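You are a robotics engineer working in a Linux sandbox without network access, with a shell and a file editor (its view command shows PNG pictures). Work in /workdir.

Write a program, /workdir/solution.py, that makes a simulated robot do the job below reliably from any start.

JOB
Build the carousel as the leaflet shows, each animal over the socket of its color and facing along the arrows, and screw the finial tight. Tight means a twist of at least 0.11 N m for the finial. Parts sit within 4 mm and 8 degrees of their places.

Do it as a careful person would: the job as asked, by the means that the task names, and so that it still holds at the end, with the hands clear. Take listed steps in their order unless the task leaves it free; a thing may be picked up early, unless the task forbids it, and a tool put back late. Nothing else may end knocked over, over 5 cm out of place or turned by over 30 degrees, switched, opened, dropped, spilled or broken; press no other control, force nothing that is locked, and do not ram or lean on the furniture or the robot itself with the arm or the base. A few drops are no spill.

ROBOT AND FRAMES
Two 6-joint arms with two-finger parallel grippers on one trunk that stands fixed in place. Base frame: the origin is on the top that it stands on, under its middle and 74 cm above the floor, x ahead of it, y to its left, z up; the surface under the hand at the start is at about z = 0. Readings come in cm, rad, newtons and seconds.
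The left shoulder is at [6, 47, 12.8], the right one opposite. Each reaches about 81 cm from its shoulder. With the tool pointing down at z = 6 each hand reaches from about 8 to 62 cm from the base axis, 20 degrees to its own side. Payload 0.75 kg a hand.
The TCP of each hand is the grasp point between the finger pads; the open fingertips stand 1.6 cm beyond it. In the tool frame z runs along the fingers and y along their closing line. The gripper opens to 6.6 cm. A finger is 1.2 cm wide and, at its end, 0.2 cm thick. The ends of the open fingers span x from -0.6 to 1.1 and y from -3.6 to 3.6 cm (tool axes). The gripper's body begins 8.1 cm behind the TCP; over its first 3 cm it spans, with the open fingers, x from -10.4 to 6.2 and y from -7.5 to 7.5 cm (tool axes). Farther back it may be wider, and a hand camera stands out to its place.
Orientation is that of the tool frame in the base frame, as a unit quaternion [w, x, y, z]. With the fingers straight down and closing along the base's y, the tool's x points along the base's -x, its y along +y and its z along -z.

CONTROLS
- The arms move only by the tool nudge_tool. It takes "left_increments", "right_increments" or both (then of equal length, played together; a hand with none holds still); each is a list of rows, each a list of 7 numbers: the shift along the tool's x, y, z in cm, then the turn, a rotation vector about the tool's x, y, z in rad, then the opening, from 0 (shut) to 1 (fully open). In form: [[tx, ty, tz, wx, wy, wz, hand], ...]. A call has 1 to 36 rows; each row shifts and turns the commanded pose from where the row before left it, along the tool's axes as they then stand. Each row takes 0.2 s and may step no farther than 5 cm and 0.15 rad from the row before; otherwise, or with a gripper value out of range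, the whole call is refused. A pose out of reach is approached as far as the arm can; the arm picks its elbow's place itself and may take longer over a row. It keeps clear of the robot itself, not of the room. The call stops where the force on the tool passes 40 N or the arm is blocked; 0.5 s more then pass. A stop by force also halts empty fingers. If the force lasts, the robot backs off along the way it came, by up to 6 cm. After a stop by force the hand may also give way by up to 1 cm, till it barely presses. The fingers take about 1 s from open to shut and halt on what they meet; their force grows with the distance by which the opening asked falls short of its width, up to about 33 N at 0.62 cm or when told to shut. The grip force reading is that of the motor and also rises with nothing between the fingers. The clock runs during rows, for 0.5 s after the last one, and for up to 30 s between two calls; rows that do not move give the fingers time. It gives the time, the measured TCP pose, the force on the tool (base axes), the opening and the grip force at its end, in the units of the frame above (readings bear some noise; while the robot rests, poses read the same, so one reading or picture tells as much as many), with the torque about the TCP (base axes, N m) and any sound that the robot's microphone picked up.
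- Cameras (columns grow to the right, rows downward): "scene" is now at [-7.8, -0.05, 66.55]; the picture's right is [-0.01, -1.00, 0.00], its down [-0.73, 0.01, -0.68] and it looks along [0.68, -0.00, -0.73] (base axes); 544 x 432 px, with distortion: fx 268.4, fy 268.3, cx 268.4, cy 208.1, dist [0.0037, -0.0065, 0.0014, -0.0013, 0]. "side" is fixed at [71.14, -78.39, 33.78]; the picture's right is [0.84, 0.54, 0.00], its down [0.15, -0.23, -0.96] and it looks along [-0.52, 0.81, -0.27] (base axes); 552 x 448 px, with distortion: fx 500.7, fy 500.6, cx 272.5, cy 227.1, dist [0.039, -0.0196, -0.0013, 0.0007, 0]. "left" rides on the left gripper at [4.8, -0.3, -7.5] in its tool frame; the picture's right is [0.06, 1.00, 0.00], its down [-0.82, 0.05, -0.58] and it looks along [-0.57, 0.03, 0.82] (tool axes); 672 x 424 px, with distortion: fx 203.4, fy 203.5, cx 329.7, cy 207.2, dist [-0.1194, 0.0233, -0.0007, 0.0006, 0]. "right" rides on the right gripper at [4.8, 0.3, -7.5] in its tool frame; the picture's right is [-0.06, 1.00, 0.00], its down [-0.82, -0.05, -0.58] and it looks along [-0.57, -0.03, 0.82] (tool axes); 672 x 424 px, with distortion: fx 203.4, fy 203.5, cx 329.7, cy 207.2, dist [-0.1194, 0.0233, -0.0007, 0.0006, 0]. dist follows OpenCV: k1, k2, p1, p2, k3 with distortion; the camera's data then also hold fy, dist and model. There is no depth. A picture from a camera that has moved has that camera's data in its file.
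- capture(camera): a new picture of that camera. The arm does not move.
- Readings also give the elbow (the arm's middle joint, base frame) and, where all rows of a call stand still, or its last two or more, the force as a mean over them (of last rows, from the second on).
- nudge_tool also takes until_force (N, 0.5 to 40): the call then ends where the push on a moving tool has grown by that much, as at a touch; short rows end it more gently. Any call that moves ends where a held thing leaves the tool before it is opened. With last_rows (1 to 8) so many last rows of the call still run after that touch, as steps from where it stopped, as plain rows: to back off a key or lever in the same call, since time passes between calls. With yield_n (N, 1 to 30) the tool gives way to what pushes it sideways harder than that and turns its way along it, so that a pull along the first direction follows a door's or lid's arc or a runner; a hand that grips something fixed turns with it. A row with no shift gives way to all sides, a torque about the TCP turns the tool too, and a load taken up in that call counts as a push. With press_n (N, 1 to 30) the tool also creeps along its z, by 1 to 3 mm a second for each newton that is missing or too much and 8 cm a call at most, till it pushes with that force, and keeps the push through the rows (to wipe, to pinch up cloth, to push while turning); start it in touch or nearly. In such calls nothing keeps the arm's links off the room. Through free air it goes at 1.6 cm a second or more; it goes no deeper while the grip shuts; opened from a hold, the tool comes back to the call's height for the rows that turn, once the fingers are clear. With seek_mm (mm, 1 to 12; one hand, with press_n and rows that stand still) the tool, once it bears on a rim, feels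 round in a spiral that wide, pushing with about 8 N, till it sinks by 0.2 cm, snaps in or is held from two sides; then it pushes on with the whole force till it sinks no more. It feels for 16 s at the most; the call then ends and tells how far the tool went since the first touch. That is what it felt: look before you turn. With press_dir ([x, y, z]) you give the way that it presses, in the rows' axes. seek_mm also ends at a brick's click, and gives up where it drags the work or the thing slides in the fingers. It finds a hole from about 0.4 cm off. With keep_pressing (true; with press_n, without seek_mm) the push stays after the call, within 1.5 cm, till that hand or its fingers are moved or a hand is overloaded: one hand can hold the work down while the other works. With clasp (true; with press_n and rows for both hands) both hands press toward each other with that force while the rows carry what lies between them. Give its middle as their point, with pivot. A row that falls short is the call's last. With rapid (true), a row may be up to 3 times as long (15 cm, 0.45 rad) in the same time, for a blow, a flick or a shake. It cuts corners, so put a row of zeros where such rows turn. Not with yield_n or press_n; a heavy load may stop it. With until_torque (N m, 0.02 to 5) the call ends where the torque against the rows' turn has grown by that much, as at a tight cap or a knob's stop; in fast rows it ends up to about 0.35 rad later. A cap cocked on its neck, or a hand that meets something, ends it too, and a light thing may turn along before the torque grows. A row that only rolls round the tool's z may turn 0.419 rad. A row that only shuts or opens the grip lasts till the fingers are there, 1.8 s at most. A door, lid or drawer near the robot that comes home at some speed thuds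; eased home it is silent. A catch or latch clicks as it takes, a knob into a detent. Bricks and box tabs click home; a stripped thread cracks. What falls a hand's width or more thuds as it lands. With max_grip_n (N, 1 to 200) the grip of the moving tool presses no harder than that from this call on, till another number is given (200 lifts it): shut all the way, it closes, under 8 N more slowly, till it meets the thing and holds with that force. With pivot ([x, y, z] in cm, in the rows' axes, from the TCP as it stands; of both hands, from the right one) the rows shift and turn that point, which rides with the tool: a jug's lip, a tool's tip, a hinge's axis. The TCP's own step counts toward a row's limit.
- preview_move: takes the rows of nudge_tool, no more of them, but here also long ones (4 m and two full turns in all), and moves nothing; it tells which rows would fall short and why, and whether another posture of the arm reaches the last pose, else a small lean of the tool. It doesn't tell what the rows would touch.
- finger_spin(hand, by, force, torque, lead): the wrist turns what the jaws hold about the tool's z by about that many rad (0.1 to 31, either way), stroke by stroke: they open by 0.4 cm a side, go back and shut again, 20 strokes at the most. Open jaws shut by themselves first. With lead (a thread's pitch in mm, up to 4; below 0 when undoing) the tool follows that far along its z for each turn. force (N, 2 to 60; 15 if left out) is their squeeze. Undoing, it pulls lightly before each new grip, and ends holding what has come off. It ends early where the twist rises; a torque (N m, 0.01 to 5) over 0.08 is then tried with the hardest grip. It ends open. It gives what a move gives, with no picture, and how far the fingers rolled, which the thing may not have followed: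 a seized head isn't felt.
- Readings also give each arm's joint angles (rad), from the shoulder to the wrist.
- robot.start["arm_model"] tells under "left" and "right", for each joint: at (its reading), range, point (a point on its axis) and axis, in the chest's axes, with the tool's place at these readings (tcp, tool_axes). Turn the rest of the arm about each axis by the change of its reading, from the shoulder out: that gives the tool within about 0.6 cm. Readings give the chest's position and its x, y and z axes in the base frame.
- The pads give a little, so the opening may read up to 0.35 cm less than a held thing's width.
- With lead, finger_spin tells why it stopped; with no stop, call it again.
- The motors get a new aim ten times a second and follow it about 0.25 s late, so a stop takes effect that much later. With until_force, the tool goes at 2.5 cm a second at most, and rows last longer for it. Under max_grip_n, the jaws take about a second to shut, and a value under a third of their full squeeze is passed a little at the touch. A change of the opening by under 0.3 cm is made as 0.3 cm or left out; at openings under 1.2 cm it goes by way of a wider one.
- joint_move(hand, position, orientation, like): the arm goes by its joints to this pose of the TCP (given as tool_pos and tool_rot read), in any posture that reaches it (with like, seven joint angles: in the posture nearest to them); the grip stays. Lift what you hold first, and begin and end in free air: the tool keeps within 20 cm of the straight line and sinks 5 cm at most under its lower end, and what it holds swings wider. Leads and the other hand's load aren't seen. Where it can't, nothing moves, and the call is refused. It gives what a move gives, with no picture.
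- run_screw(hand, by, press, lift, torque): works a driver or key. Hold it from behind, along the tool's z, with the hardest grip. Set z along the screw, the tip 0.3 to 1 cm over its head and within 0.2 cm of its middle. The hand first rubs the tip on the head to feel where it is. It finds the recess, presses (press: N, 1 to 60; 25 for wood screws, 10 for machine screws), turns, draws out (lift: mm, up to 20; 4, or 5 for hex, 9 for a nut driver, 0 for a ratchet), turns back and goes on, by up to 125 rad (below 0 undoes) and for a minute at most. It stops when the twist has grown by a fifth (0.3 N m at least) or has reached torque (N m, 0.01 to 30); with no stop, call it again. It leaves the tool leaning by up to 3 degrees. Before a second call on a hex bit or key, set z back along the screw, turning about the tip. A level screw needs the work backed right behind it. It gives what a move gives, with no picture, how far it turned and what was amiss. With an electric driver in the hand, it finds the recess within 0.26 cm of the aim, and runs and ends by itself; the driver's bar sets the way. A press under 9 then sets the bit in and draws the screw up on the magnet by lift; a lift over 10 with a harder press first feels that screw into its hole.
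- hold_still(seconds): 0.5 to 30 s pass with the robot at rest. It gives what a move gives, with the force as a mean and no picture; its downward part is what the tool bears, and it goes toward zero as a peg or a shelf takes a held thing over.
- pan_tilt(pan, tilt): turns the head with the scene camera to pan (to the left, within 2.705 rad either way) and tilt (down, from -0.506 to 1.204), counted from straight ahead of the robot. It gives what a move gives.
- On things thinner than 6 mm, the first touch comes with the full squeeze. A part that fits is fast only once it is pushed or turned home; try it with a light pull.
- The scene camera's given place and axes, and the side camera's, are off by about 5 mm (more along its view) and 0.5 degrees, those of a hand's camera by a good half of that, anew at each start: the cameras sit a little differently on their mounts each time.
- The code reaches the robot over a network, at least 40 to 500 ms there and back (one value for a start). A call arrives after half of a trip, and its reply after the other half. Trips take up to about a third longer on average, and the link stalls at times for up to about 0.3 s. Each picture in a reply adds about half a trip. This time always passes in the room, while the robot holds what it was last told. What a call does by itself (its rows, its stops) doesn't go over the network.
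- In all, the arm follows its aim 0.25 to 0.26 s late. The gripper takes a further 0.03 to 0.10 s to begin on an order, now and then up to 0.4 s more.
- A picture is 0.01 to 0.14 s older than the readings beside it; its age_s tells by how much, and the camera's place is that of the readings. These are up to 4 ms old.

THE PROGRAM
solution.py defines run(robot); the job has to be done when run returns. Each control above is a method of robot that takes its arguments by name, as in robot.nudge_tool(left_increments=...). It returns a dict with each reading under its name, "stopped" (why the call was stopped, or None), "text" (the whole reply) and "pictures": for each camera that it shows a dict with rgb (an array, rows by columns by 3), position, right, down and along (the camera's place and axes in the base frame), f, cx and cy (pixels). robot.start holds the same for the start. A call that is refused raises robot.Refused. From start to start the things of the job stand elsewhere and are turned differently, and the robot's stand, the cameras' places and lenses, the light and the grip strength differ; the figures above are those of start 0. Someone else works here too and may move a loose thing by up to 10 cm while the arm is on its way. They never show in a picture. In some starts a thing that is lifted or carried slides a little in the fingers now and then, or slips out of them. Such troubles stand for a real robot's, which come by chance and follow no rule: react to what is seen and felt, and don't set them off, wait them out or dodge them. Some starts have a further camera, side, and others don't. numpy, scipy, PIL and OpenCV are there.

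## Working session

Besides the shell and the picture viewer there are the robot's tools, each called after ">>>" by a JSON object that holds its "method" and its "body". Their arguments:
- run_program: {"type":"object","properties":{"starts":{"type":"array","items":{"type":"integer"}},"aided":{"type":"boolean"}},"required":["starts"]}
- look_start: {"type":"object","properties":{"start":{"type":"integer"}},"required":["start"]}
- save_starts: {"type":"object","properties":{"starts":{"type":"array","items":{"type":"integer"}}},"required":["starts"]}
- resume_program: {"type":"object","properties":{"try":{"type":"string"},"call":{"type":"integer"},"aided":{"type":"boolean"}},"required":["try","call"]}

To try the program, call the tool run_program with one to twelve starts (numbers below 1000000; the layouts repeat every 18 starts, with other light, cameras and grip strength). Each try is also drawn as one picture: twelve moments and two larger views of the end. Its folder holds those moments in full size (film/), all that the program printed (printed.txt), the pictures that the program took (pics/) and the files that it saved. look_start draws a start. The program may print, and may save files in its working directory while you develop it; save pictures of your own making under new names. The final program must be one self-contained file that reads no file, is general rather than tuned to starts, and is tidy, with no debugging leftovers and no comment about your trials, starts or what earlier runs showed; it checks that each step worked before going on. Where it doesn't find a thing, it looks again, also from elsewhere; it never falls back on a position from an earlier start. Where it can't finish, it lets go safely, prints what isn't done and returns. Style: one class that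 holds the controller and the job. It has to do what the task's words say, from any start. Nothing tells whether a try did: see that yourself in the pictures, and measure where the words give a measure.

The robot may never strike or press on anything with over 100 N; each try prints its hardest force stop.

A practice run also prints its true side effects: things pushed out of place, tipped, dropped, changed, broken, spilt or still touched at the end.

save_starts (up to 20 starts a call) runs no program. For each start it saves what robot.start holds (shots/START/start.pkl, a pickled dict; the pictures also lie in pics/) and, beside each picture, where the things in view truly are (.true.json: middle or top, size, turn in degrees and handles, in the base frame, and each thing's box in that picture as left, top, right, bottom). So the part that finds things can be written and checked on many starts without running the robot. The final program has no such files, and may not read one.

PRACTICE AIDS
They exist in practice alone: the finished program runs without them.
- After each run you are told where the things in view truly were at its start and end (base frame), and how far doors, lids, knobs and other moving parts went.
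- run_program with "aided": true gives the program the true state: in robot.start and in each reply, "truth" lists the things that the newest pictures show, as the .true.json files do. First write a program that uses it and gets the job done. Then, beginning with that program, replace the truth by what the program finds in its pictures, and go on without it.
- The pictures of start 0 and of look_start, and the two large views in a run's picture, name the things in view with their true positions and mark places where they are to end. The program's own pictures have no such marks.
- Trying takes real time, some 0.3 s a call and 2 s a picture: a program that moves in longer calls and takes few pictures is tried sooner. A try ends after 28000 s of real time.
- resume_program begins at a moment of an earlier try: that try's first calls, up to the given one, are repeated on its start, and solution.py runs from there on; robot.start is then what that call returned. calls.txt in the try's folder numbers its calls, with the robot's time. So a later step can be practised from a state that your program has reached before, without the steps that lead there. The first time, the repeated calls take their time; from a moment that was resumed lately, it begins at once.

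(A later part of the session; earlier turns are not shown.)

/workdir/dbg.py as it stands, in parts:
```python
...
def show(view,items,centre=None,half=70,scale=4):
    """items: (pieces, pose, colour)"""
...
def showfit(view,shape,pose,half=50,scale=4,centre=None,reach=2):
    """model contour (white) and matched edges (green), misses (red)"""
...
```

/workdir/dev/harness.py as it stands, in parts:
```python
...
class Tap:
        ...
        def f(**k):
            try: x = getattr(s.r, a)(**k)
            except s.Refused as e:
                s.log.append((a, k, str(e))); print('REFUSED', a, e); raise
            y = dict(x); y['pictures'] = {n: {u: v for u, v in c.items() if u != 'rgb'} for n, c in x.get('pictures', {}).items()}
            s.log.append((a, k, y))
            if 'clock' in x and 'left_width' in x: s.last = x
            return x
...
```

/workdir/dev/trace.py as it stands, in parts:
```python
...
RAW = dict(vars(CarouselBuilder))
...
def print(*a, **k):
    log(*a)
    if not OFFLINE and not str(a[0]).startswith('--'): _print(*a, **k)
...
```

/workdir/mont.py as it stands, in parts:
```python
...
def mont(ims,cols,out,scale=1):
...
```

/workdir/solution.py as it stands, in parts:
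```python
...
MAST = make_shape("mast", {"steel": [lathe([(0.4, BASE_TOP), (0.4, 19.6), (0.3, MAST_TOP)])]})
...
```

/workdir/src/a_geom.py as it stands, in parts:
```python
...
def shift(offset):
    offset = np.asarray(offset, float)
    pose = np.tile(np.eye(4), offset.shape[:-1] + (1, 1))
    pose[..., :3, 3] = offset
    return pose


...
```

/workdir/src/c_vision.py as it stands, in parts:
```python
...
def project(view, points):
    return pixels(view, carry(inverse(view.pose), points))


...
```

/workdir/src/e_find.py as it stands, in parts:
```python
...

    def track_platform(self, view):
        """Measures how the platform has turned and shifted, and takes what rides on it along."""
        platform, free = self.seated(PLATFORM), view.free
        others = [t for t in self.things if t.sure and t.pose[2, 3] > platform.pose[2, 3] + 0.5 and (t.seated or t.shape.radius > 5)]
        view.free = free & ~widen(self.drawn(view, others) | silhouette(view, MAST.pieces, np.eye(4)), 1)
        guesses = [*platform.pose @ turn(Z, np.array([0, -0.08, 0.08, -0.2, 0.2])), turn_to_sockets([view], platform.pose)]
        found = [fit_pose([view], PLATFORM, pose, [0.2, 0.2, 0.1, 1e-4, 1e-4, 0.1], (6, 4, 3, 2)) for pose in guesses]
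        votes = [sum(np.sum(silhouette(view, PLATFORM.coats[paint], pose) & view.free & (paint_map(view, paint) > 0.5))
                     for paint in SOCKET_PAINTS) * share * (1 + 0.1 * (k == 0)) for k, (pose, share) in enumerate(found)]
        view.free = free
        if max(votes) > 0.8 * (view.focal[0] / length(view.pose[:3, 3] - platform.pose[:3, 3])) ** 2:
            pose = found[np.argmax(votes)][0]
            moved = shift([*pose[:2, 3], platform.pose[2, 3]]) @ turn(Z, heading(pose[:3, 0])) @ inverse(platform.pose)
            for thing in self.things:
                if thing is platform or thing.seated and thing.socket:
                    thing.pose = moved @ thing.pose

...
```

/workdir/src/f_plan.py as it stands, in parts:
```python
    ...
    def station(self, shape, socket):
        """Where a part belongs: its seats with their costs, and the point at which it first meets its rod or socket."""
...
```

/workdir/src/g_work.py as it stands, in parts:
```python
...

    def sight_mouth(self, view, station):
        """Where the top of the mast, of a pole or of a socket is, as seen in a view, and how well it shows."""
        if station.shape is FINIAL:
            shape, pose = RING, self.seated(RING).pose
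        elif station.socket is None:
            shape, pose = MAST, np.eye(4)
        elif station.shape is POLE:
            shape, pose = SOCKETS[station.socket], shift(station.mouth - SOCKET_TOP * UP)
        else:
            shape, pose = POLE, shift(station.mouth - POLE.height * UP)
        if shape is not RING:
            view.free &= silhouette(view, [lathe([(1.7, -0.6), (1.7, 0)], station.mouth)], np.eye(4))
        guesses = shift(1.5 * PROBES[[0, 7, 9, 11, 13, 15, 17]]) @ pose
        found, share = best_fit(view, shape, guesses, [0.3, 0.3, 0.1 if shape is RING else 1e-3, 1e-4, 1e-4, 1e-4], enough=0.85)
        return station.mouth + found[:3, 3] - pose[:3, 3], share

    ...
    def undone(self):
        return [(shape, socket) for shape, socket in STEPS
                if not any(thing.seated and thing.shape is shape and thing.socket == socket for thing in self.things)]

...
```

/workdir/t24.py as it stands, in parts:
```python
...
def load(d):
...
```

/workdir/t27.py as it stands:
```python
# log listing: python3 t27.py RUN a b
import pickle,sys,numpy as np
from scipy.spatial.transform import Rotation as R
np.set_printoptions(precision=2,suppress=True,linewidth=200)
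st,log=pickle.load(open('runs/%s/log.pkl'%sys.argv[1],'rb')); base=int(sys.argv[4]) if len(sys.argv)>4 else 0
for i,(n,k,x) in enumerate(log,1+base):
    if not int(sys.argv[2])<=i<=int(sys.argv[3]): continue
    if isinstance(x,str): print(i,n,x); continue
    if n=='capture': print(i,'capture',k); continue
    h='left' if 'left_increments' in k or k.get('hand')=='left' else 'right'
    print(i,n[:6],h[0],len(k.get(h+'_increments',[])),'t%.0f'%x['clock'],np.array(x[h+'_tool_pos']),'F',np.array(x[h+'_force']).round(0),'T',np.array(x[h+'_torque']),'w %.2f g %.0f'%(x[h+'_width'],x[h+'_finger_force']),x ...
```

```bash
cd /workdir; cp -r src src_ok023; sed -n '/-- finial None/,$p' runs/023_start4/trace.txt | cut -c1-200
```

```text
-- finial None call 765 t 1220.4
 plan right cost 6.1 w 2.9 tilt 45 at [-3.5 -39.3 1.3] lean 0 
  feel 774 [1.1 0.3 0.7 -0.0 -0.2 -0.0] sh 0.93 w 2.79
-- finial None call 774 t 1256.7
  feel 777 [-2.0 0.0 2.5 0.0 -1.9 0.0] sh 0.74 w 2.79
  mouth [0.5 0.9 -0.4] sh 0.55
  feel 779 [-0.1 0.0 0.3 -0.0 -0.1 -0.0] sh 0.67 w 2.79
  enter True [-1.6 -0.9 2.3] [-2.1 -1.4 1.8]
  release 787 [-0.16 -0.05 20.44] F [5 17 -5]
  verify finial [-1.8 -1.5 0.3 -0.1 -0.0 0.4] sh 0.87 cov [1.00 0.93]
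-- tighten call 790 t 1285.3
  finial 793 [-0.04 0.20 20.32] gap 0.90 Tz 0.00
  finial 800 [-0.18 0.27 20.33] gap 0.87 Tz 0.13
  finial 810 [-0.27 0.31 20.31] gap 0.84 Tz 0.13
  finial 820 [-0.23 0.17 20.25] gap 0.79 Tz 0.13
  finial 830 [-0.27 0.12 20.22] gap 0.73 Tz 0.09
  finial 840 [-0.14 0.25 20.16] gap 0.71 Tz 0.13
  finial 847 [-0.02 0.26 20.13] gap 0.68 Tz 0.13
  finial 857 [0.02 0.25 20.10] gap 0.63 Tz 0.09
  finial 864 [-0.18 0.29 20.05] gap 0.59 Tz 0.14
  finial 871 [-0.16 0.31 20.00] gap 0.55 Tz 0.14
  finial 881 [-0.13 0.31 20.00] gap 0.51 Tz 0.13
  finial 891 [-0.11 0.22 19.94] gap 0.46 Tz 0.10
  finial 901 [-0.10 0.37 19.90] gap 0.43 Tz 0.10
  finial 910 [-0.10 0.35 19.87] gap 0.40 Tz 0.11
  finial 917 [-0.12 0.36 19.83] gap 0.35 Tz 0.07
  finial 927 [-0.09 0.31 19.78] gap 0.32 Tz 0.15
  finial 935 [-0.13 0.33 19.74] gap 0.30 Tz 0.16
  finial 945 [-0.14 0.26 19.70] gap 0.25 Tz 0.10
  finial 955 [-0.03 0.16 19.68] gap 0.20 Tz 0.08
  finial 964 [0.01 0.23 19.64] gap 0.16 Tz 0.13
  anchor 973  
  finial 975 [-0.05 0.25 19.63] gap 0.15 Tz -0.17
  anchor 980  
  finial 982 [-0.12 0.35 19.62] gap 0.16 Tz -0.17
-- end call 983 t 1614.8
The carousel is built, and the finial is tight.
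calls 984 clock 1618.1 cpu 89
```

View /workdir/runs/023_start4/film.png

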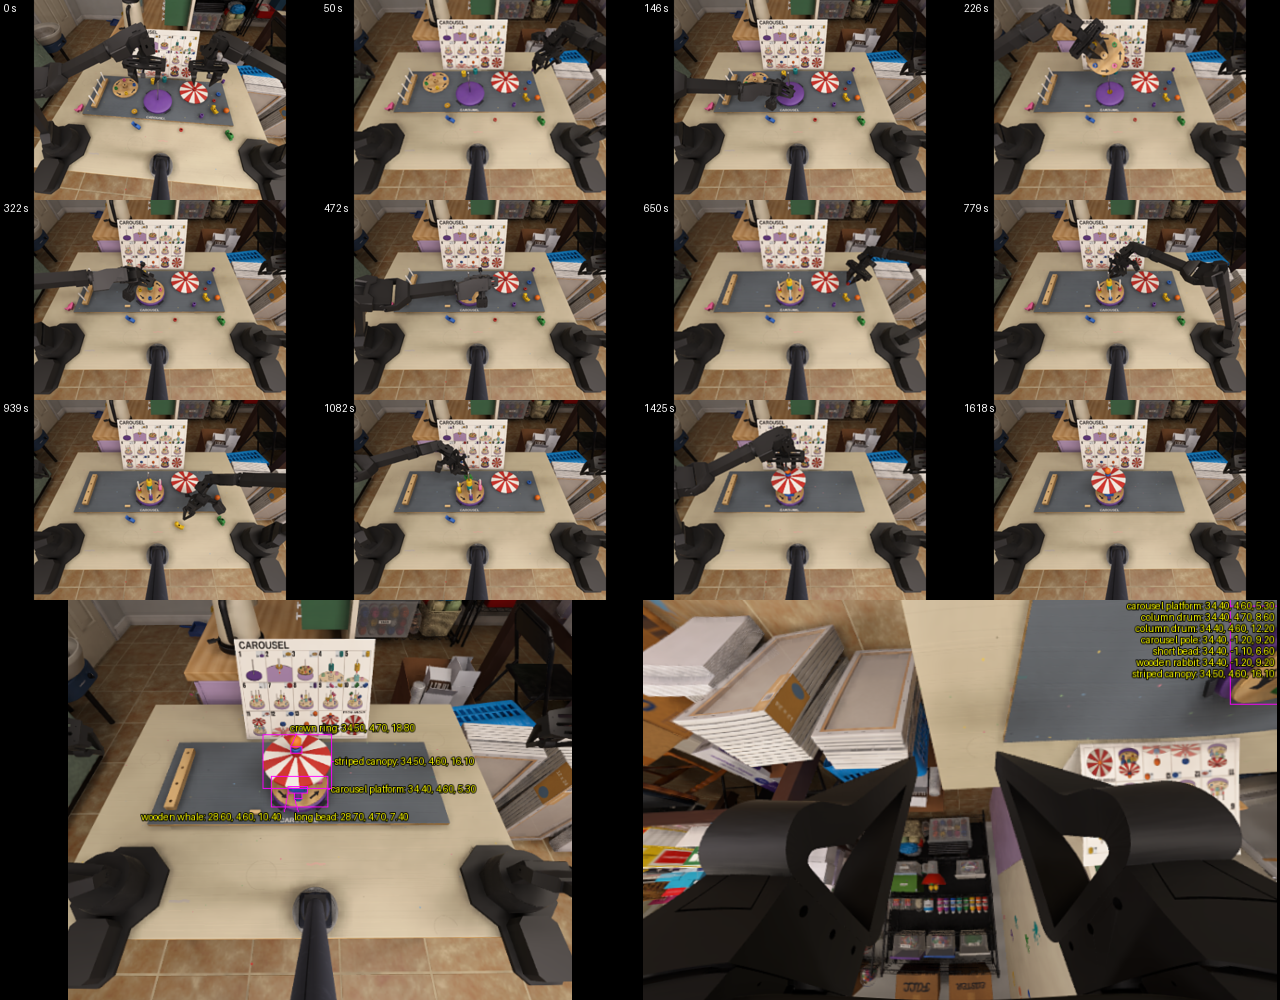

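```bash
cd /workdir; python3 t27.py 023_start4 955 984 | cut -c1-250; cat > t39.py <<'E'
# finial truth along the tightening
import pickle,sys,numpy as np
for r in sys.argv[1:]:
    st,log=pickle.load(open('runs/%s/log.pkl'%r,'rb')); out=[]
    first=next((i for i,(n,k,x) in enumerate(log) if 'until_torque' in k),None)
    if first is None: print(r,'no strokes'); continue
    for i,(n,k,x) in enumerate(log[first-12:],first-11):
        if isinstance(x,str): continue
        if n=='capture':
            T={t['name']:t for t in x.get('truth',[])}; f=next((t for n,t in T.items() if 'finial' in n),None); b=next((t for n,t in T.items() if 'base' in n or 'mast' in n),None); c=T.get('crown ring')
            out.append('%d:%s%s%s'%(i,'' if f is None else 'z%.1f y%.0f t%s'%(f['centre'][2],f['yaw'],f.get('tilt')),'' if b is None else ' B%.0f'%b['yaw'],'' if c is None else ' R%.0f'%c['yaw']))
        if 'until_torque' in k:
            h='left' if 'left_increments' in k else 'right'; out.append('(%.2f g%.0f%s)'%(x[h+'_torque'][2],x[h+'_finger_force'],' STOP' if x['stopped'] else ''))
    print(r,' '.join(out[:4]),'...',' '.join(out[-11:]))
E
python3 t39.py 023_start{0,4,9,3,12,16}
```

```text
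955 capture {'camera': 'left'}
956 nudge_ l 1 t1577 [34.52  5.14 22.05] F [-3.  7. -3.] T [-0.02 -0.08  0.03] w 4.17 g 0   
957 nudge_ l 1 t1578 [34.73  5.19 21.99] F [-4.  6. -3.] T [-0.08  0.05  0.  ] w 4.17 g 0   
958 nudge_ l 1 t1579 [34.66  5.11 21.94] F [  8. -13.   5.] T [0.23 0.02 0.09] w 4.17 g 0   
959 nudge_ l 1 t1580 [34.53  5.2  22.12] F [ 0. -1. -5.] T [-0.16 -0.18  0.  ] w 4.17 g 0   
960 nudge_ l 2 t1581 [34.43  5.29 22.19] F [ 1. -2. -2.] T [-0.06 -0.05 -0.04] w 2.79 g 20   
961 nudge_ l 19 t1588 [34.65  5.19 22.52] F [-8. 11.  1.] T [-0.16 -0.27  0.13] w 2.79 g 20   
962 nudge_ l 2 t1589 [34.65  5.07 22.54] F [ 2. -1.  3.] T [ 0.26  0.02 -0.04] w 4.20 g 0   
963 nudge_ l 14 t1593 [34.59  5.22 22.06] F [-6. 11. -5.] T [-0.2  -0.01 -0.07] w 4.20 g 0   
964 capture {'camera': 'left'}
965 nudge_ l 1 t1594 [34.82  5.21 21.92] F [-1.  3. -0.] T [-0.16 -0.04 -0.07] w 4.20 g 0   
966 nudge_ l 2 t1595 [34.63  5.38 21.87] F [  8. -13.   3.] T [-0.14 -0.19  0.01] w 4.20 g 0   
967 nudge_ l 1 t1596 [34.71  5.39 22.62] F [ 2. -2. -3.] T [-0.08  0.06  0.  ] w 4.20 g 0   
968 nudge_ l 3 t1597 [34.5   5.32 21.74] F [ 1. -1.  4.] T [ 0.06 -0.03  0.03] w 4.20 g 0   
969 nudge_ l 1 t1598 [34.69  5.46 22.02] F [-6. 11. -6.] T [-0.21 -0.1  -0.08] w 4.20 g 0   
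970 nudge_ l 2 t1600 [34.62  5.31 22.05] F [-3.  5.  1.] T [-0.08 -0.18 -0.02] w 2.76 g 20   
971 nudge_ l 19 t1603 [34.63  5.21 22.07] F [ 2. -2.  1.] T [-0.1   0.15 -0.17] w 2.76 g 20 stopped in row 7 (left hand): the torque grew by the amount asked; the commanded pose is now the measured one  
972 nudge_ l 2 t1604 [34.61  5.23 22.07] F [-2.  3. -2.] T [-0.2  -0.14 -0.01] w 4.17 g 0   
973 joint_ l 0 t1605 [34.57  5.12 21.94] F [ 4. -7.  3.] T [0.24 0.09 0.02] w 4.17 g 0   
974 nudge_ l 5 t1606 [34.66  5.28 21.73] F [-6. 12. -5.] T [-0.21 -0.04 -0.03] w 4.17 g 0   
975 capture {'camera': 'left'}
976 nudge_ l 2 t1608 [34.68  5.32 22.11] F [ 5. -9.  1.] T [0.19 0.11 0.07] w 4.17 g 0   
977 nudge_ l 2 t1609 [34.64  5.31 22.19] F [ 2. -0. -2.] T [-0.15 -0.1  -0.06] w 2.79 g 20   
978 nudge_ l 19 t1610 [34.63  5.39 22.17] F [-4.  9. -2.] T [-0.21 -0.07 -0.17] w 2.82 g 20 stopped in row 3 (left hand): the torque grew by the amount asked; the commanded pose is now the measured one  
979 nudge_ l 2 t1612 [34.66  5.43 22.19] F [-4.  8. -6.] T [-0.23 -0.02 -0.09] w 4.20 g 0   
980 joint_ l 0 t1612 [34.73  5.35 22.1 ] F [ 5. -8.  5.] T [0.21 0.08 0.09] w 4.20 g 0   
981 nudge_ l 1 t1613 [34.57  5.28 21.96] F [-7. 10. -5.] T [-0.22 -0.05 -0.1 ] w 4.20 g 0   
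982 capture {'camera': 'left'}
983 nudge_ l 3 t1615 [34.53  5.23 25.96] F [-7. 13. -8.] T [-0.2  -0.03 -0.04] w 4.20 g 0   
984 nudge_ l 13 t1618 [27.27 46.08 26.15] F [ 2. -1.  4.] T [0.09 0.26 0.03] w 4.20 g 0   
023_start0 1252: R-121 1254: R-121 (0.12 g20) 1261: R-121 ... 1373: R-122 (0.11 g18) 1383: R-123 (0.09 g19) 1389: R-123 (0.13 g19) 1395: R-123 (-0.15 g20 STOP) 1402: R-123 (-0.23 g19 STOP) 1413: R-123
023_start4 790: R-92 793: R-92 (0.13 g20) 800: R-93 ... 935: R-100 (0.10 g20) 945: R-101 (0.08 g21) 955: R-101 (0.13 g20) 964: R-102 (-0.17 g20 STOP) 975: R-102 (-0.17 g20 STOP) 982: R-100
023_start9 828: R-154 830: R-154 (0.09 g20) 839: R-155 ... 974: R-166 (0.08 g20) 984: R-166 (0.07 g20) 994: R-166 (0.10 g20) 1000: R-166 (-0.16 g20 STOP) 1011: R-166 (-0.23 g20 STOP) 1022: R-166
023_start3 933: R-41 935: R-41 (0.12 g22) 942: R-41 ... 1073: R-44 (0.13 g22) 1079: R-44 (0.13 g22) 1089: R-45 (0.07 g22) 1099: R-45 (-0.11 g22 STOP) 1110: R-45 (-0.17 g22 STOP) 1121: R-45
023_start12 869: R112 871: R112 (0.13 g19) 880: R111 ... 1015: R96 (0.06 g20) 1025: R96 (0.12 g20) 1034: R96 (0.07 g20) 1044: R95 (-0.17 g18 STOP) 1051: R95 (-0.20 g20 STOP) 1058: R96
023_start16 987: R-178 989: R-178 (0.11 g21) 999: R-178 ... 1137: R170 (0.09 g21) 1147: R169 (0.11 g21) 1156: R168 (0.08 g21) 1162: R167 (-0.14 g21 STOP) 1169: R167 (-0.18 g21 STOP) 1180: R168
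```

```bash
cd /workdir; ls dev; for r in 018 019 020 021; do echo == $r; cut -c1-210 runs/${r}_start4/printed.txt | tail -32; done
```

```text
base0.py
e1.py
e10.py
e11.py
e12.py
e13.py
e2.py
e20.py
e3.py
e4.py
e5.py
e6.py
e7.py
e8.py
e9.py
guard.py
harness.py
kin.py
trace.py
vis0.py
== 018
[0.26 0.29 0.31 0.33 0.34 0.34 0.34 0.34 0.33 0.31 0.29 0.26]
z 20.36 sh 0.84 1166 at [-0.29 -0.06 21.68] Tz 0.14 w 2.82 lag [4 -11 -14 2 0 2]   ([34.4, 4.4, 21.6], 105.0, 0) [-35.0, -89.0, -90.0]
z 20.31 sh 0.85 1177 at [-0.32 0.09 22.04] Tz 0.11 w 2.82 lag [1 -4 -7 -4 4 7]   ([34.3, 4.5, 21.6], -5.0, 0) [-35.0, -89.0, -90.0]
z 20.29 sh 0.87 1188 at [0.01 0.42 22.06] Tz 0.10 w 2.82 lag [-6 -11 2 -5 -4 5]   ([34.5, 4.4, 21.5], -116.0, 0) [-37.0, -90.0, -92.0]
z 20.25 sh 0.84 1198 at [-0.22 0.16 21.52] Tz 0.08 w 2.82 lag [6 -13 -6 -5 -1 10]   ([34.4, 4.5, 21.5], 134.0, 0) [-37.0, -91.0, -92.0]
--  call 1200 t 1930.3
z 20.20 sh 0.86 1209 at [-0.35 0.08 21.67] Tz 0.14 w 2.82 lag [8 -11 -5 -7 4 7]   ([34.3, 4.6, 21.5], 26.0, 0) [-38.0, -91.0, -92.0]
z 20.15 sh 0.87 1220 at [-0.23 0.42 21.64] Tz 0.16 w 2.79 lag [2 -12 -5 -4 2 7]   ([34.3, 4.6, 21.4], -83.0, 0) [-38.0, -91.0, -93.0]
z 20.12 sh 0.86 1227 at [-0.29 0.26 21.42] Tz 0.12 w 2.82 lag [3 -12 -12 -4 12 7]   ([34.3, 4.6, 21.4], 169.0, 0) [-38.0, -91.0, -92.0]
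z 20.11 sh 0.87 1238 at [-0.33 0.22 21.65] Tz 0.12 w 2.82 lag [3 -12 3 1 6 1]   ([34.3, 4.6, 21.4], 60.0, 0) [-38.0, -91.0, -92.0]
--  call 1240 t 1986.0
z 20.06 sh 0.86 1249 at [-0.30 0.50 21.51] Tz 0.11 w 2.82 lag [4 -13 -10 -6 8 5]   ([34.3, 4.7, 21.4], -49.0, 0) [-37.0, -91.0, -92.0]
z 20.00 sh 0.85 1259 at [-0.42 0.04 21.37] Tz 0.12 w 2.82 lag [9 -15 -11 -4 7 5]   ([34.3, 4.6, 21.3], -159.0, 0) [-38.0, -92.0, -93.0]
z 19.97 sh 0.87 1270 at [0.01 0.41 21.31] Tz 0.11 w 2.82 lag [-0 -18 -6 -9 1 5]   ([34.5, 4.5, 21.2], 93.0, 0) [-41.0, -94.0, -95.0]
z 19.93 sh 0.89 1277 at [-0.05 0.27 21.25] Tz 0.10 w 2.82 lag [2 -16 -5 -4 1 6]   ([34.5, 4.5, 21.2], -13.0, 0) [-41.0, -94.0, -95.0]
--  call 1279 t 2042.5
z 19.91 sh 0.84 1288 at [0.06 0.38 21.89] Tz 0.13 w 2.82 lag [-1 -14 4 -4 -7 9]   ([34.6, 4.5, 21.2], -121.0, 0) [-41.0, -95.0, -96.0]
z 19.84 sh 0.86 1295 at [-0.06 0.22 21.16] Tz 0.09 w 2.82 lag [5 -15 -7 -4 4 2]   ([34.5, 4.5, 21.1], 130.0, 0) [-41.0, -95.0, -96.0]
z 19.82 sh 0.86 1302 at [-0.10 0.30 21.12] Tz 0.13 w 2.82 lag [4 -12 -14 -2 9 2]   ([34.5, 4.6, 21.1], 21.0, 0) [-42.0, -95.0, -96.0]
z 19.79 sh 0.86 1309 at [-0.13 0.32 21.13] Tz 0.11 w 2.82 lag [5 -17 -6 -2 1 4]   ([34.5, 4.6, 21.1], -87.0, 0) [-42.0, -95.0, -97.0]
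--  call 1311 t 2091.3
z 19.73 sh 0.84 1316 at [-0.13 0.34 21.02] Tz 0.13 w 2.82 lag [3 -20 -0 -4 -3 2]   ([34.5, 4.6, 21.0], 166.0, 0) [-42.0, -96.0, -97.0]
z 19.69 sh 0.86 1327 at [-0.01 0.35 21.29] Tz 0.09 w 2.82 lag [1 -10 -7 -4 6 3]   ([34.6, 4.6, 21.0], 57.0, 0) [-43.0, -97.0, -98.0]
z 19.68 sh 0.89 1334 at [-0.06 0.25 21.01] Tz 0.11 w 2.82 lag [3 -22 2 -1 -4 2]   ([34.5, 4.6, 20.9], -51.0, 0) [-43.0, -97.0, -98.0]
z 19.62 sh 0.89 1341 at [-0.06 0.04 21.03] Tz 0.16 w 2.85 lag [5 -22 1 0 -2 15]   ([34.6, 4.5, 20.9], -100.0, 0) [-44.0, -97.0, -99.0]
--  call 1343 t 2140.2
z 19.61 sh 0.87 1348 at [0.00 0.21 20.89] Tz 0.14 w 2.85 lag [2 -18 -4 -3 4 9]   ([34.6, 4.5, 20.9], -103.0, 0) [-44.0, -97.0, -99.0]
-- end call 1350 t 2151.3
calls 191 clock 2151.3 cpu 2
== 019
F 0 1354 Tz 0.09 w 4.23 g 0 lag [-0 -42 9 5 -2 -1]   ([34.6, 4.5, 20.9], -103.0) [-44.0, -97.0, -99.0]
F 0 1356 Tz 0.03 w 4.23 g 0 lag [1 -47 15 1 -9 1]   ([34.6, 4.5, 20.9], -103.0) [-44.0, -97.0, -99.0]
F 0 1358 Tz 0.05 w 4.23 g 0 lag [4 -20 0 -5 -2 0]   ([34.6, 4.5, 20.9], -103.0) [-44.0, -97.0, -99.0]
F 0 1360 Tz 0.02 w 4.23 g 0 lag [0 -19 1 -0 -3 -2]   ([34.6, 4.5, 20.9], -103.0) [-44.0, -97.0, -99.0]
F 10 1368 Tz 0.13 w 2.82 g 9 lag [0 -42 13 -1 -5 13]   ([34.6, 4.5, 20.9], -103.0) [-44.0, -97.0, -99.0]
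F 10 1370 Tz 0.09 w 2.85 g 9 lag [1 -43 17 -3 -11 12]   ([34.6, 4.5, 20.9], -103.0) [-44.0, -97.0, -99.0]
F 10 1372 Tz 0.09 w 2.82 g 9 lag [1 -21 5 -1 -5 9]   ([34.6, 4.5, 20.9], -103.0) [-44.0, -97.0, -99.0]
F 10 1374 Tz 0.15 w 2.82 g 9 lag [-0 -21 5 1 -5 7]   ([34.6, 4.5, 20.9], -103.0) [-44.0, -97.0, -99.0]
F 16 1381 Tz 0.16 w 2.79 g 14 lag [1 -43 11 -3 -4 12]   ([34.6, 4.5, 20.9], -103.0) [-44.0, -97.0, -99.0]
F 16 1383 Tz 0.18 w 2.79 g 14 lag [0 -45 15 -1 -7 17]   ([34.6, 4.5, 20.9], -112.0) [-44.0, -97.0, -99.0]
F 16 1385 Tz 0.18 w 2.82 g 15 lag [-1 -18 -3 3 1 14]   ([34.6, 4.5, 20.9], -112.0) [-44.0, -97.0, -99.0]
F 16 1387 Tz 0.20 w 2.79 g 14 lag [1 -24 8 -2 -10 19]   ([34.6, 4.5, 20.9], -112.0) [-44.0, -97.0, -99.0]
F 24 1394 Tz 0.24 w 2.76 g 20 lag [2 -42 11 2 -5 17]   ([34.6, 4.5, 20.9], -112.0) [-44.0, -98.0, -99.0]
F 24 1396 Tz 0.26 w 2.79 g 20 lag [3 -39 8 -1 -2 26]   ([34.6, 4.5, 20.9], -114.0) [-44.0, -98.0, -99.0]
F 24 1398 Tz 0.23 w 2.79 g 20 lag [4 -20 2 -1 -1 18]   ([34.5, 4.7, 20.9], -119.0) [-49.0, -102.0, -104.0]
F 24 1400 Tz 0.17 w 2.79 g 20 lag [2 -16 -4 4 3 5]   ([34.5, 4.7, 20.9], -119.0) [-49.0, -102.0, -104.0]
F 200 1411 Tz 0.14 w 2.79 g 20 lag [4 -39 4 -2 0 17]   ([34.6, 4.6, 20.9], -119.0) [-49.0, -103.0, -104.0]
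F 200 1413 Tz 0.16 w 2.79 g 20 lag [2 -44 14 -1 -8 19]   ([34.6, 4.5, 20.9], -119.0) [-49.0, -103.0, -104.0]
F 200 1415 Tz 0.29 w 2.79 g 20 lag [1 -16 -7 0 5 22]   ([34.5, 4.6, 20.9], -127.0) [-57.0, -111.0, -112.0]
F 200 1417 Tz 0.23 w 2.79 g 20 lag [-1 -16 -5 1 2 17]   ([34.5, 4.6, 20.9], -127.0) [-58.0, -111.0, -113.0]
F 200 1424 Tz 0.17 w 2.82 g 20 lag [1 -41 11 3 -4 12]   ([34.5, 4.6, 20.9], -127.0) [-58.0, -111.0, -113.0]
F 200 1426 Tz 0.17 w 2.76 g 20 lag [2 -43 15 0 -10 22]   ([34.5, 4.6, 20.9], -127.0) [-58.0, -111.0, -113.0]
F 200 1428 Tz 0.28 w 2.79 g 20 lag [2 -17 -4 1 3 23]   ([34.5, 4.7, 20.9], -128.0) [-58.0, -111.0, -113.0]
F 200 1430 Tz 0.19 w 2.82 g 20 lag [3 -19 1 -1 -3 19]   ([34.5, 4.7, 20.9], -128.0) [-58.0, -112.0, -113.0]
-- end call 1432 t 2233.0
calls 82 clock 2233.0 cpu 1
== 020
F 0 T 0.05 1436 Tz 0.06 w 4.20 g 0 q6 34   ([34.5, 4.7, 20.9], -128.0) [-113.0]
F 0 T 0.08 1443 Tz 0.07 w 4.20 g 0 q6 34   ([34.5, 4.7, 20.9], -128.0) [-113.0]
F 200 T 0.10 1450 Tz -0.16 w 2.79 g 20 q6 -28 stopped in row 3 (left hand): the torque grew by the amount   ([34.5, 4.7, 20.9], -127.0) [-113.0]
   after reset [-0.12 0.49 20.95] None
F 200 T 0.13 1462 Tz -0.15 w 2.79 g 20 q6 -30 stopped in row 3 (left hand): the torque grew by the amount   ([34.5, 4.7, 20.9], -128.0) [-113.0]
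   after reset [-0.13 0.40 21.22] None
F 200 T 0.16 1474 Tz -0.19 w 2.76 g 20 q6 -29 stopped in row 3 (left hand): the torque grew by the amount   ([34.5, 4.7, 20.9], -128.0) [-113.0]
   after reset [-0.17 0.49 21.39] None
F 200 T 0.19 1485 Tz -0.12 w 2.79 g 20 q6 -24 stopped in row 3 (left hand): the torque grew by the amount   ([34.5, 4.7, 20.9], -128.0) [-113.0]
   after reset [-0.18 0.44 20.94] None
F 200 T 0.22 1493 Tz 0.22 w 2.82 g 20 q6 33   ([34.4, 4.6, 20.9], -129.0) [-115.0]
F 200 T 0.26 1504 Tz 0.23 w 2.82 g 20 q6 32   ([34.3, 4.5, 20.9], -131.0) [-116.0]
F 200 T 0.30 1511 Tz 0.25 w 2.82 g 20 q6 32   ([34.3, 4.5, 20.9], -131.0) [-116.0]
F 200 T 1.00 1522 Tz 0.33 w 2.76 g 20 q6 32   ([34.6, 4.6, 20.9], -144.0) [-129.0]
F 200 T 1.00 1533 Tz 0.28 w 2.79 g 20 q6 32   ([34.6, 4.6, 20.9], -145.0) [-130.0]
F 200 T 1.00 1544 Tz 0.26 w 2.76 g 20 q6 33   ([34.5, 4.7, 20.9], -146.0) [-131.0]
F 200 T 1.00 1555 Tz 0.25 w 2.76 g 20 q6 32   ([34.6, 4.6, 20.9], -149.0) [-134.0]
-- end call 1558 t 2395.5
calls 126 clock 2395.5 cpu 2
== 021
0 pull 1146 tip [-0.22 0.09 21.18] F [4 -7 1] lag [-4 -33 -5 4 1 -1]   ([34.4, 4.5, 22.4], -104.0, 1) [([34.5, 4.3, 10.8], -89.0)]
down off 0.25 1153 tip [-0.00 -0.09 20.50] F [-4 5 7] lag [0 1 -5 2 -2 1]   ([34.6, 4.3, 21.8], -104.0, 4) [([34.5, 4.3, 10.8], -89.0)]
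down off 0.20 1158 tip [-0.05 -0.05 20.39] F [-5 8 5] lag [-1 4 -5 4 1 0]   ([34.5, 4.3, 21.7], -104.0, 0) [([34.5, 4.3, 10.8], -89.0)]
down off 0.15 1162 tip [-0.05 -0.07 20.42] F [-8 12 2] lag [-2 -6 1 3 -4 3]   ([34.5, 4.3, 21.7], -104.0, 0) [([34.5, 4.3, 10.8], -89.0)]
down off 0.10 1169 tip [-0.11 -0.08 20.42] F [-5 8 1] lag [-3 -3 -12 4 6 -2]   ([34.5, 4.3, 21.7], -104.0, 0) [([34.5, 4.3, 10.8], -89.0)]
down 1172 tip [-0.09 -0.10 20.39] F [-4 7 3] lag [-2 -2 -14 3 9 -3]   ([34.5, 4.2, 21.7], -104.0, 0) [([34.5, 4.3, 10.8], -89.0)]
turned 1174 tip [-0.13 -0.11 20.41] F [7 -12 4] lag [4 -34 -3 3 7 -0]   ([34.5, 4.3, 21.7], -146.0, 0) [([34.5, 4.3, 10.8], -89.0)]
42 pull 1176 tip [-0.15 -0.01 20.42] F [8 -13 -5] lag [2 -57 -3 6 3 -2]   ([34.4, 4.4, 21.7], -146.0, 0) [([34.4, 4.4, 10.8], -89.0)]
42 more pull 1178 tip [-0.13 0.03 20.42] F [7 -12 -3] lag [2 -57 -4 6 4 -1]   ([34.4, 4.4, 21.7], -146.0, 0) [([34.4, 4.4, 10.8], -89.0)]
calls 34 clock 1905.5 cpu 1
```

```bash
cd /workdir; for s in 0 4 9 3 12 16; do grep ' finial [0-9]' runs/023_start$s/trace.txt | tail -1; done; for s in 0 12; do sed -n '/-- canopy None/,/-- crown ring/p' runs/023_start$s/trace.txt | grep -v -e platform -e verify | cut -c1-250; done
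```

```text
  finial 1413 [-0.11 0.39 19.78] gap 0.17 Tz -0.23
  finial 982 [-0.12 0.35 19.62] gap 0.16 Tz -0.17
  finial 1022 [-0.29 -0.17 19.75] gap 0.15 Tz -0.23
  finial 1121 [-0.11 0.39 19.71] gap 0.13 Tz -0.17
  finial 1058 [-0.30 0.26 19.71] gap 0.04 Tz -0.20
  finial 1180 [-0.17 0.24 19.72] gap 0.04 Tz -0.18
-- canopy None call 755 t 1234.1
 plan right cost 1.2 w 2.6 tilt 45 at [6.1 -21.2 1.3] lean 0 
  feel 776 [-0.1 0.8 -0.3 -0.0 0.2 -0.0] sh 0.88 w 2.52
-- canopy None call 776 t 1264.9
  feel 779 [-0.1 0.2 -0.0 0.2 -0.0 0.0] sh 0.61 w 2.52
  mouth [-1.5 -2.6 -0.0] sh 0.50
  feel 781 [0.0 -0.1 0.0 0.1 -0.0 -0.1] sh 0.67 w 2.52
  enter False [-0.0 1.1 1.4] [1.0 0.2 1.1] [2.6 -0.2 0.8] [-1.1 1.7 1.4]
Setback: the canopy does not go in
-- canopy None call 805 t 1326.3
  feel 807 [-0.1 0.1 -0.1 0.1 -1.3 0.1] sh 0.63 w 2.52
  mouth [-1.2 -2.1 -0.0] sh 0.55
  feel 811 [0.0 0.0 0.0 0.1 -0.0 -0.1] sh 0.65 w 2.52
  enter False [-0.1 -0.6 1.2] [-0.2 0.9 1.3] [-1.0 1.7 1.5] [-0.7 1.0 1.2] [-1.9 -1.6 1.5] [-1.1 2.5 0.9] [0.4 -1.2 1.2]
Setback: the canopy does not go in
-- canopy None call 853 t 1418.1
  feel 855 [-0.0 -0.1 0.0 0.1 -0.1 -0.1] sh 0.62 w 2.52
  mouth [-0.8 -1.8 -0.0] sh 0.64
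  feel 857 [-0.0 0.0 0.0 -0.0 0.1 -0.0] sh 0.69 w 2.52
  enter False [-0.6 -1.2 1.0] [1.8 -0.6 1.1] [-1.5 0.9 1.4] [0.8 1.0 1.1] [-1.4 -0.7 1.2] [-0.9 -0.6 1.2] [-1.2 3.0 1.2]
Setback: the canopy does not go in
-- canopy None call 899 t 1508.0
  feel 901 [0.0 -0.0 -0.0 0.0 -0.1 0.0] sh 0.62 w 2.52
  mouth [-1.3 -2.0 -0.0] sh 0.60
  feel 903 [-0.0 -0.0 0.1 -0.1 0.0 0.1] sh 0.68 w 2.52
  enter False [-0.3 -0.5 1.3] [2.4 1.0 1.0] [-2.3 -0.1 1.4] [-2.3 1.7 1.5] [1.0 -2.2 -6.5] [1.2 -1.8 -6.7] [1.2 -1.5 -5.5] [1.4 -0.7 -6.6]
Setback: the canopy does not go in
-- canopy None call 938 t 1580.8
  feel 940 [-0.2 -0.1 -0.0 -0.1 0.1 -0.0] sh 0.86 w 2.52
  release 942 [-24.97 -24.41 -0.19] F [1 0 2]
 examine 948 canopy -> canopy [-25.1 -24.1 -0.2] lean 0
-- canopy None call 948 t 1599.0
 plan right cost 1.2 w 2.6 tilt 45 at [-25.1 -24.1 -0.2] lean 0 
  feel 966 [0.3 0.8 0.1 0.1 0.3 0.0] sh 0.85 w 2.50
-- canopy None call 966 t 1630.1
  feel 968 [-0.1 0.1 -0.1 -0.0 -0.1 0.1] sh 0.59 w 2.50
  mouth [-1.0 -0.7 -0.0] sh 0.58
  feel 974 [-0.0 0.0 0.0 0.2 0.0 -0.2] sh 0.67 w 2.50
  enter False [0.5 0.0 1.3] [0.5 0.9 1.3] [1.3 1.0 1.2] [-0.9 0.7 1.3]
Setback: the canopy does not go in
-- canopy None call 999 t 1692.1
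  feel 1001 [0.0 -0.0 0.0 0.1 -0.1 -0.0] sh 0.62 w 2.50
  mouth [-1.4 -0.8 -0.0] sh 0.54
  feel 1004 [-0.0 0.0 0.0 -0.1 0.1 -0.0] sh 0.66 w 2.50
  enter False [-1.2 -0.6 1.3] [1.7 1.9 1.2] [-0.8 0.0 1.4] [1.2 0.2 1.2] [-0.8 -0.4 1.3] [1.4 -2.1 -6.8] [1.4 -2.1 -6.9] [1.1 -1.5 -6.7] [1.3 -1.3 -6.8]
Setback: the canopy does not go in
-- canopy None call 1050 t 1789.2
  feel 1052 [-0.0 -0.0 0.0 0.2 -0.1 -0.0] sh 0.61 w 2.50
  mouth [-1.3 -0.6 -0.0] sh 0.65
  feel 1054 [-0.0 -0.0 0.0 -0.1 0.1 -0.0] sh 0.67 w 2.50
  enter False [-0.7 -0.5 1.2] [2.0 0.2 1.2] [-2.2 0.5 1.4] [2.0 2.9 1.2] [-2.1 -2.1 1.4] [1.3 -2.0 -4.3] [1.5 -1.6 -7.1] [0.7 1.7 -4.6] [1.3 2.4 -5.9]
Setback: the canopy does not go in
-- canopy None call 1096 t 1879.8
  feel 1098 [-0.0 0.0 -0.0 0.1 -0.1 0.0] sh 0.61 w 2.52
  mouth [-2.6 2.0 -0.0] sh 0.73
  feel 1100 [-0.0 -0.0 0.0 -0.1 0.1 -0.1] sh 0.69 w 2.52
  feel 1137 [-0.0 0.0 -0.0 0.1 0.0 -0.1] sh 0.69 w 2.52
  enter True [0.7 -0.4 1.1] [3.3 2.3 1.2] [-3.1 1.3 1.4] [-0.3 2.8 1.3] [-0.4 -1.8 1.2] [2.5 -1.4 -7.2] [2.8 -1.0 -11.2]
  release 1138 [0.16 0.27 14.26] F [-2 -2 7]
-- crown ring None call 1141 t 1962.2
-- canopy None call 654 t 1067.2
 plan right cost 1.2 w 2.6 tilt 45 at [9.0 -22.0 1.3] lean 0 
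  feel 671 [0.3 0.3 0.5 -0.2 0.3 0.0] sh 0.78 w 2.52
-- canopy None call 671 t 1093.2
  feel 673 [0.2 -0.0 0.1 -0.2 -0.1 0.2] sh 0.83 w 2.52
  mouth [2.7 4.1 0.0] sh 0.43
  feel 676 [-0.1 0.0 0.1 0.1 0.0 0.1] sh 0.68 w 2.52
  enter False [-0.7 -1.2 1.4] [-1.8 1.2 1.3] [1.2 -0.0 1.6] [-1.8 -0.0 1.4]
Setback: the canopy does not go in
-- canopy None call 700 t 1149.2
  feel 702 [0.0 -0.0 -0.1 -0.2 -0.0 0.1] sh 0.81 w 2.52
  mouth [0.3 4.3 0.0] sh 0.56
  feel 705 [-0.1 0.0 0.1 0.0 0.0 0.0] sh 0.64 w 2.52
  enter False [-1.0 0.5 1.4] [0.3 0.6 1.5] [-0.9 1.0 1.8] [1.0 1.0 1.4] [-0.1 -0.4 1.4] [0.1 2.2 1.7] [1.2 0.0 1.5]
Setback: the canopy does not go in
-- canopy None call 745 t 1234.7
  feel 747 [0.1 -0.0 -0.1 -0.1 -0.1 0.1] sh 0.82 w 2.52
  mouth [-6.1 -1.2 -0.0] sh 0.69
  feel 751 [-0.2 0.0 0.0 -0.0 0.1 0.2] sh 0.69 w 2.52
  enter False [-0.2 1.0 1.6] [1.9 0.1 1.5] [-1.5 1.6 1.7] [1.1 1.7 1.5] [-2.7 -0.9 1.6] [0.2 -1.6 1.8] [-0.8 4.3 1.7]
Setback: the canopy does not go in
-- canopy None call 790 t 1319.2
  feel 792 [0.2 -0.0 -0.0 -0.0 -0.1 -0.1] sh 0.82 w 2.52
  mouth [1.2 -3.6 -0.0] sh 0.61
  feel 795 [-0.0 0.0 0.1 0.0 0.0 -0.0] sh 0.62 w 2.52
  feel 801 [-0.0 0.0 0.0 -0.0 0.0 0.1] sh 0.67 w 2.52
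  enter True [-0.0 1.8 -7.3] [-0.4 1.2 -16.0]
  release 802 [0.16 -0.16 14.13] F [-0 1 5]
-- crown ring None call 805 t 1339.2
```

```bash
cd /workdir; (for s in 0 12 3; do python3 t24.py 023_start$s >/dev/null; done) & (for s in 4 9 16; do python3 t24.py 023_start$s > /dev/null; done); wait; cat > t40.py <<'E'
# show mouth sightings: python3 t40.py RUN:calls
from t24 import *; from dbg import *; from solution import *; import solution as S
ims=[]; S.log=lambda *a:None
for a in sys.argv[1:]:
    run,cs=a.split(':'); V=load(run)
    for c in map(int,cs.split(',')):
        v=V[c]; b=v.b; arm=v.arm; b.look=lambda arm:v; sh=arm.load.shape; sock=next(k for s,k in b.undone() if s is sh)
        S.RAW['feel'](b,arm)
        if sock: S.RAW['track_platform'](b,v)
        st=b.station(sh,sock); m,share=S.RAW['sight_mouth'](b,v,st); print(c,(m-st.mouth)*10,share)
        im=show(v,[([MAST.corners],np.eye(4),(0,255,255))],(336,190),190,1.05); cv2.putText(im,str(c),(5,20),0,.7,(0,255,255),2); ims.append(cv2.resize(im,(400,400)))
        v.rgb=v.rgb*np.where(v.free,1,.7)[...,None].astype(np.float32)
        ims.append(showfit(v,MAST,shift(m-st.mouth),25,8,project(v,[m])[0]))
mont(ims,4,'v/a.png')
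E
python3 t40.py 023_start0:779,1098 023_start12:673,747,792 023_start16:$(sed -n '/-- canopy None/,$p' runs/023_start16/trace.txt | grep -B1 mouth | grep feel | head -1 | awk '{print $2}')
```

```text
779 [-1.55 -2.57 -0.  ] 0.49792548273331216
1098 [-2.58  2.03 -0.  ] 0.726314349566252
673 [2.68 4.06 0.  ] 0.4291052657070575
747 [-6.15 -1.25 -0.  ] 0.694672688709569
792 [ 1.22 -3.58 -0.  ] 0.6072846693165417
848 [-0.72 -1.58 -0.  ] 0.6862064414065732
```

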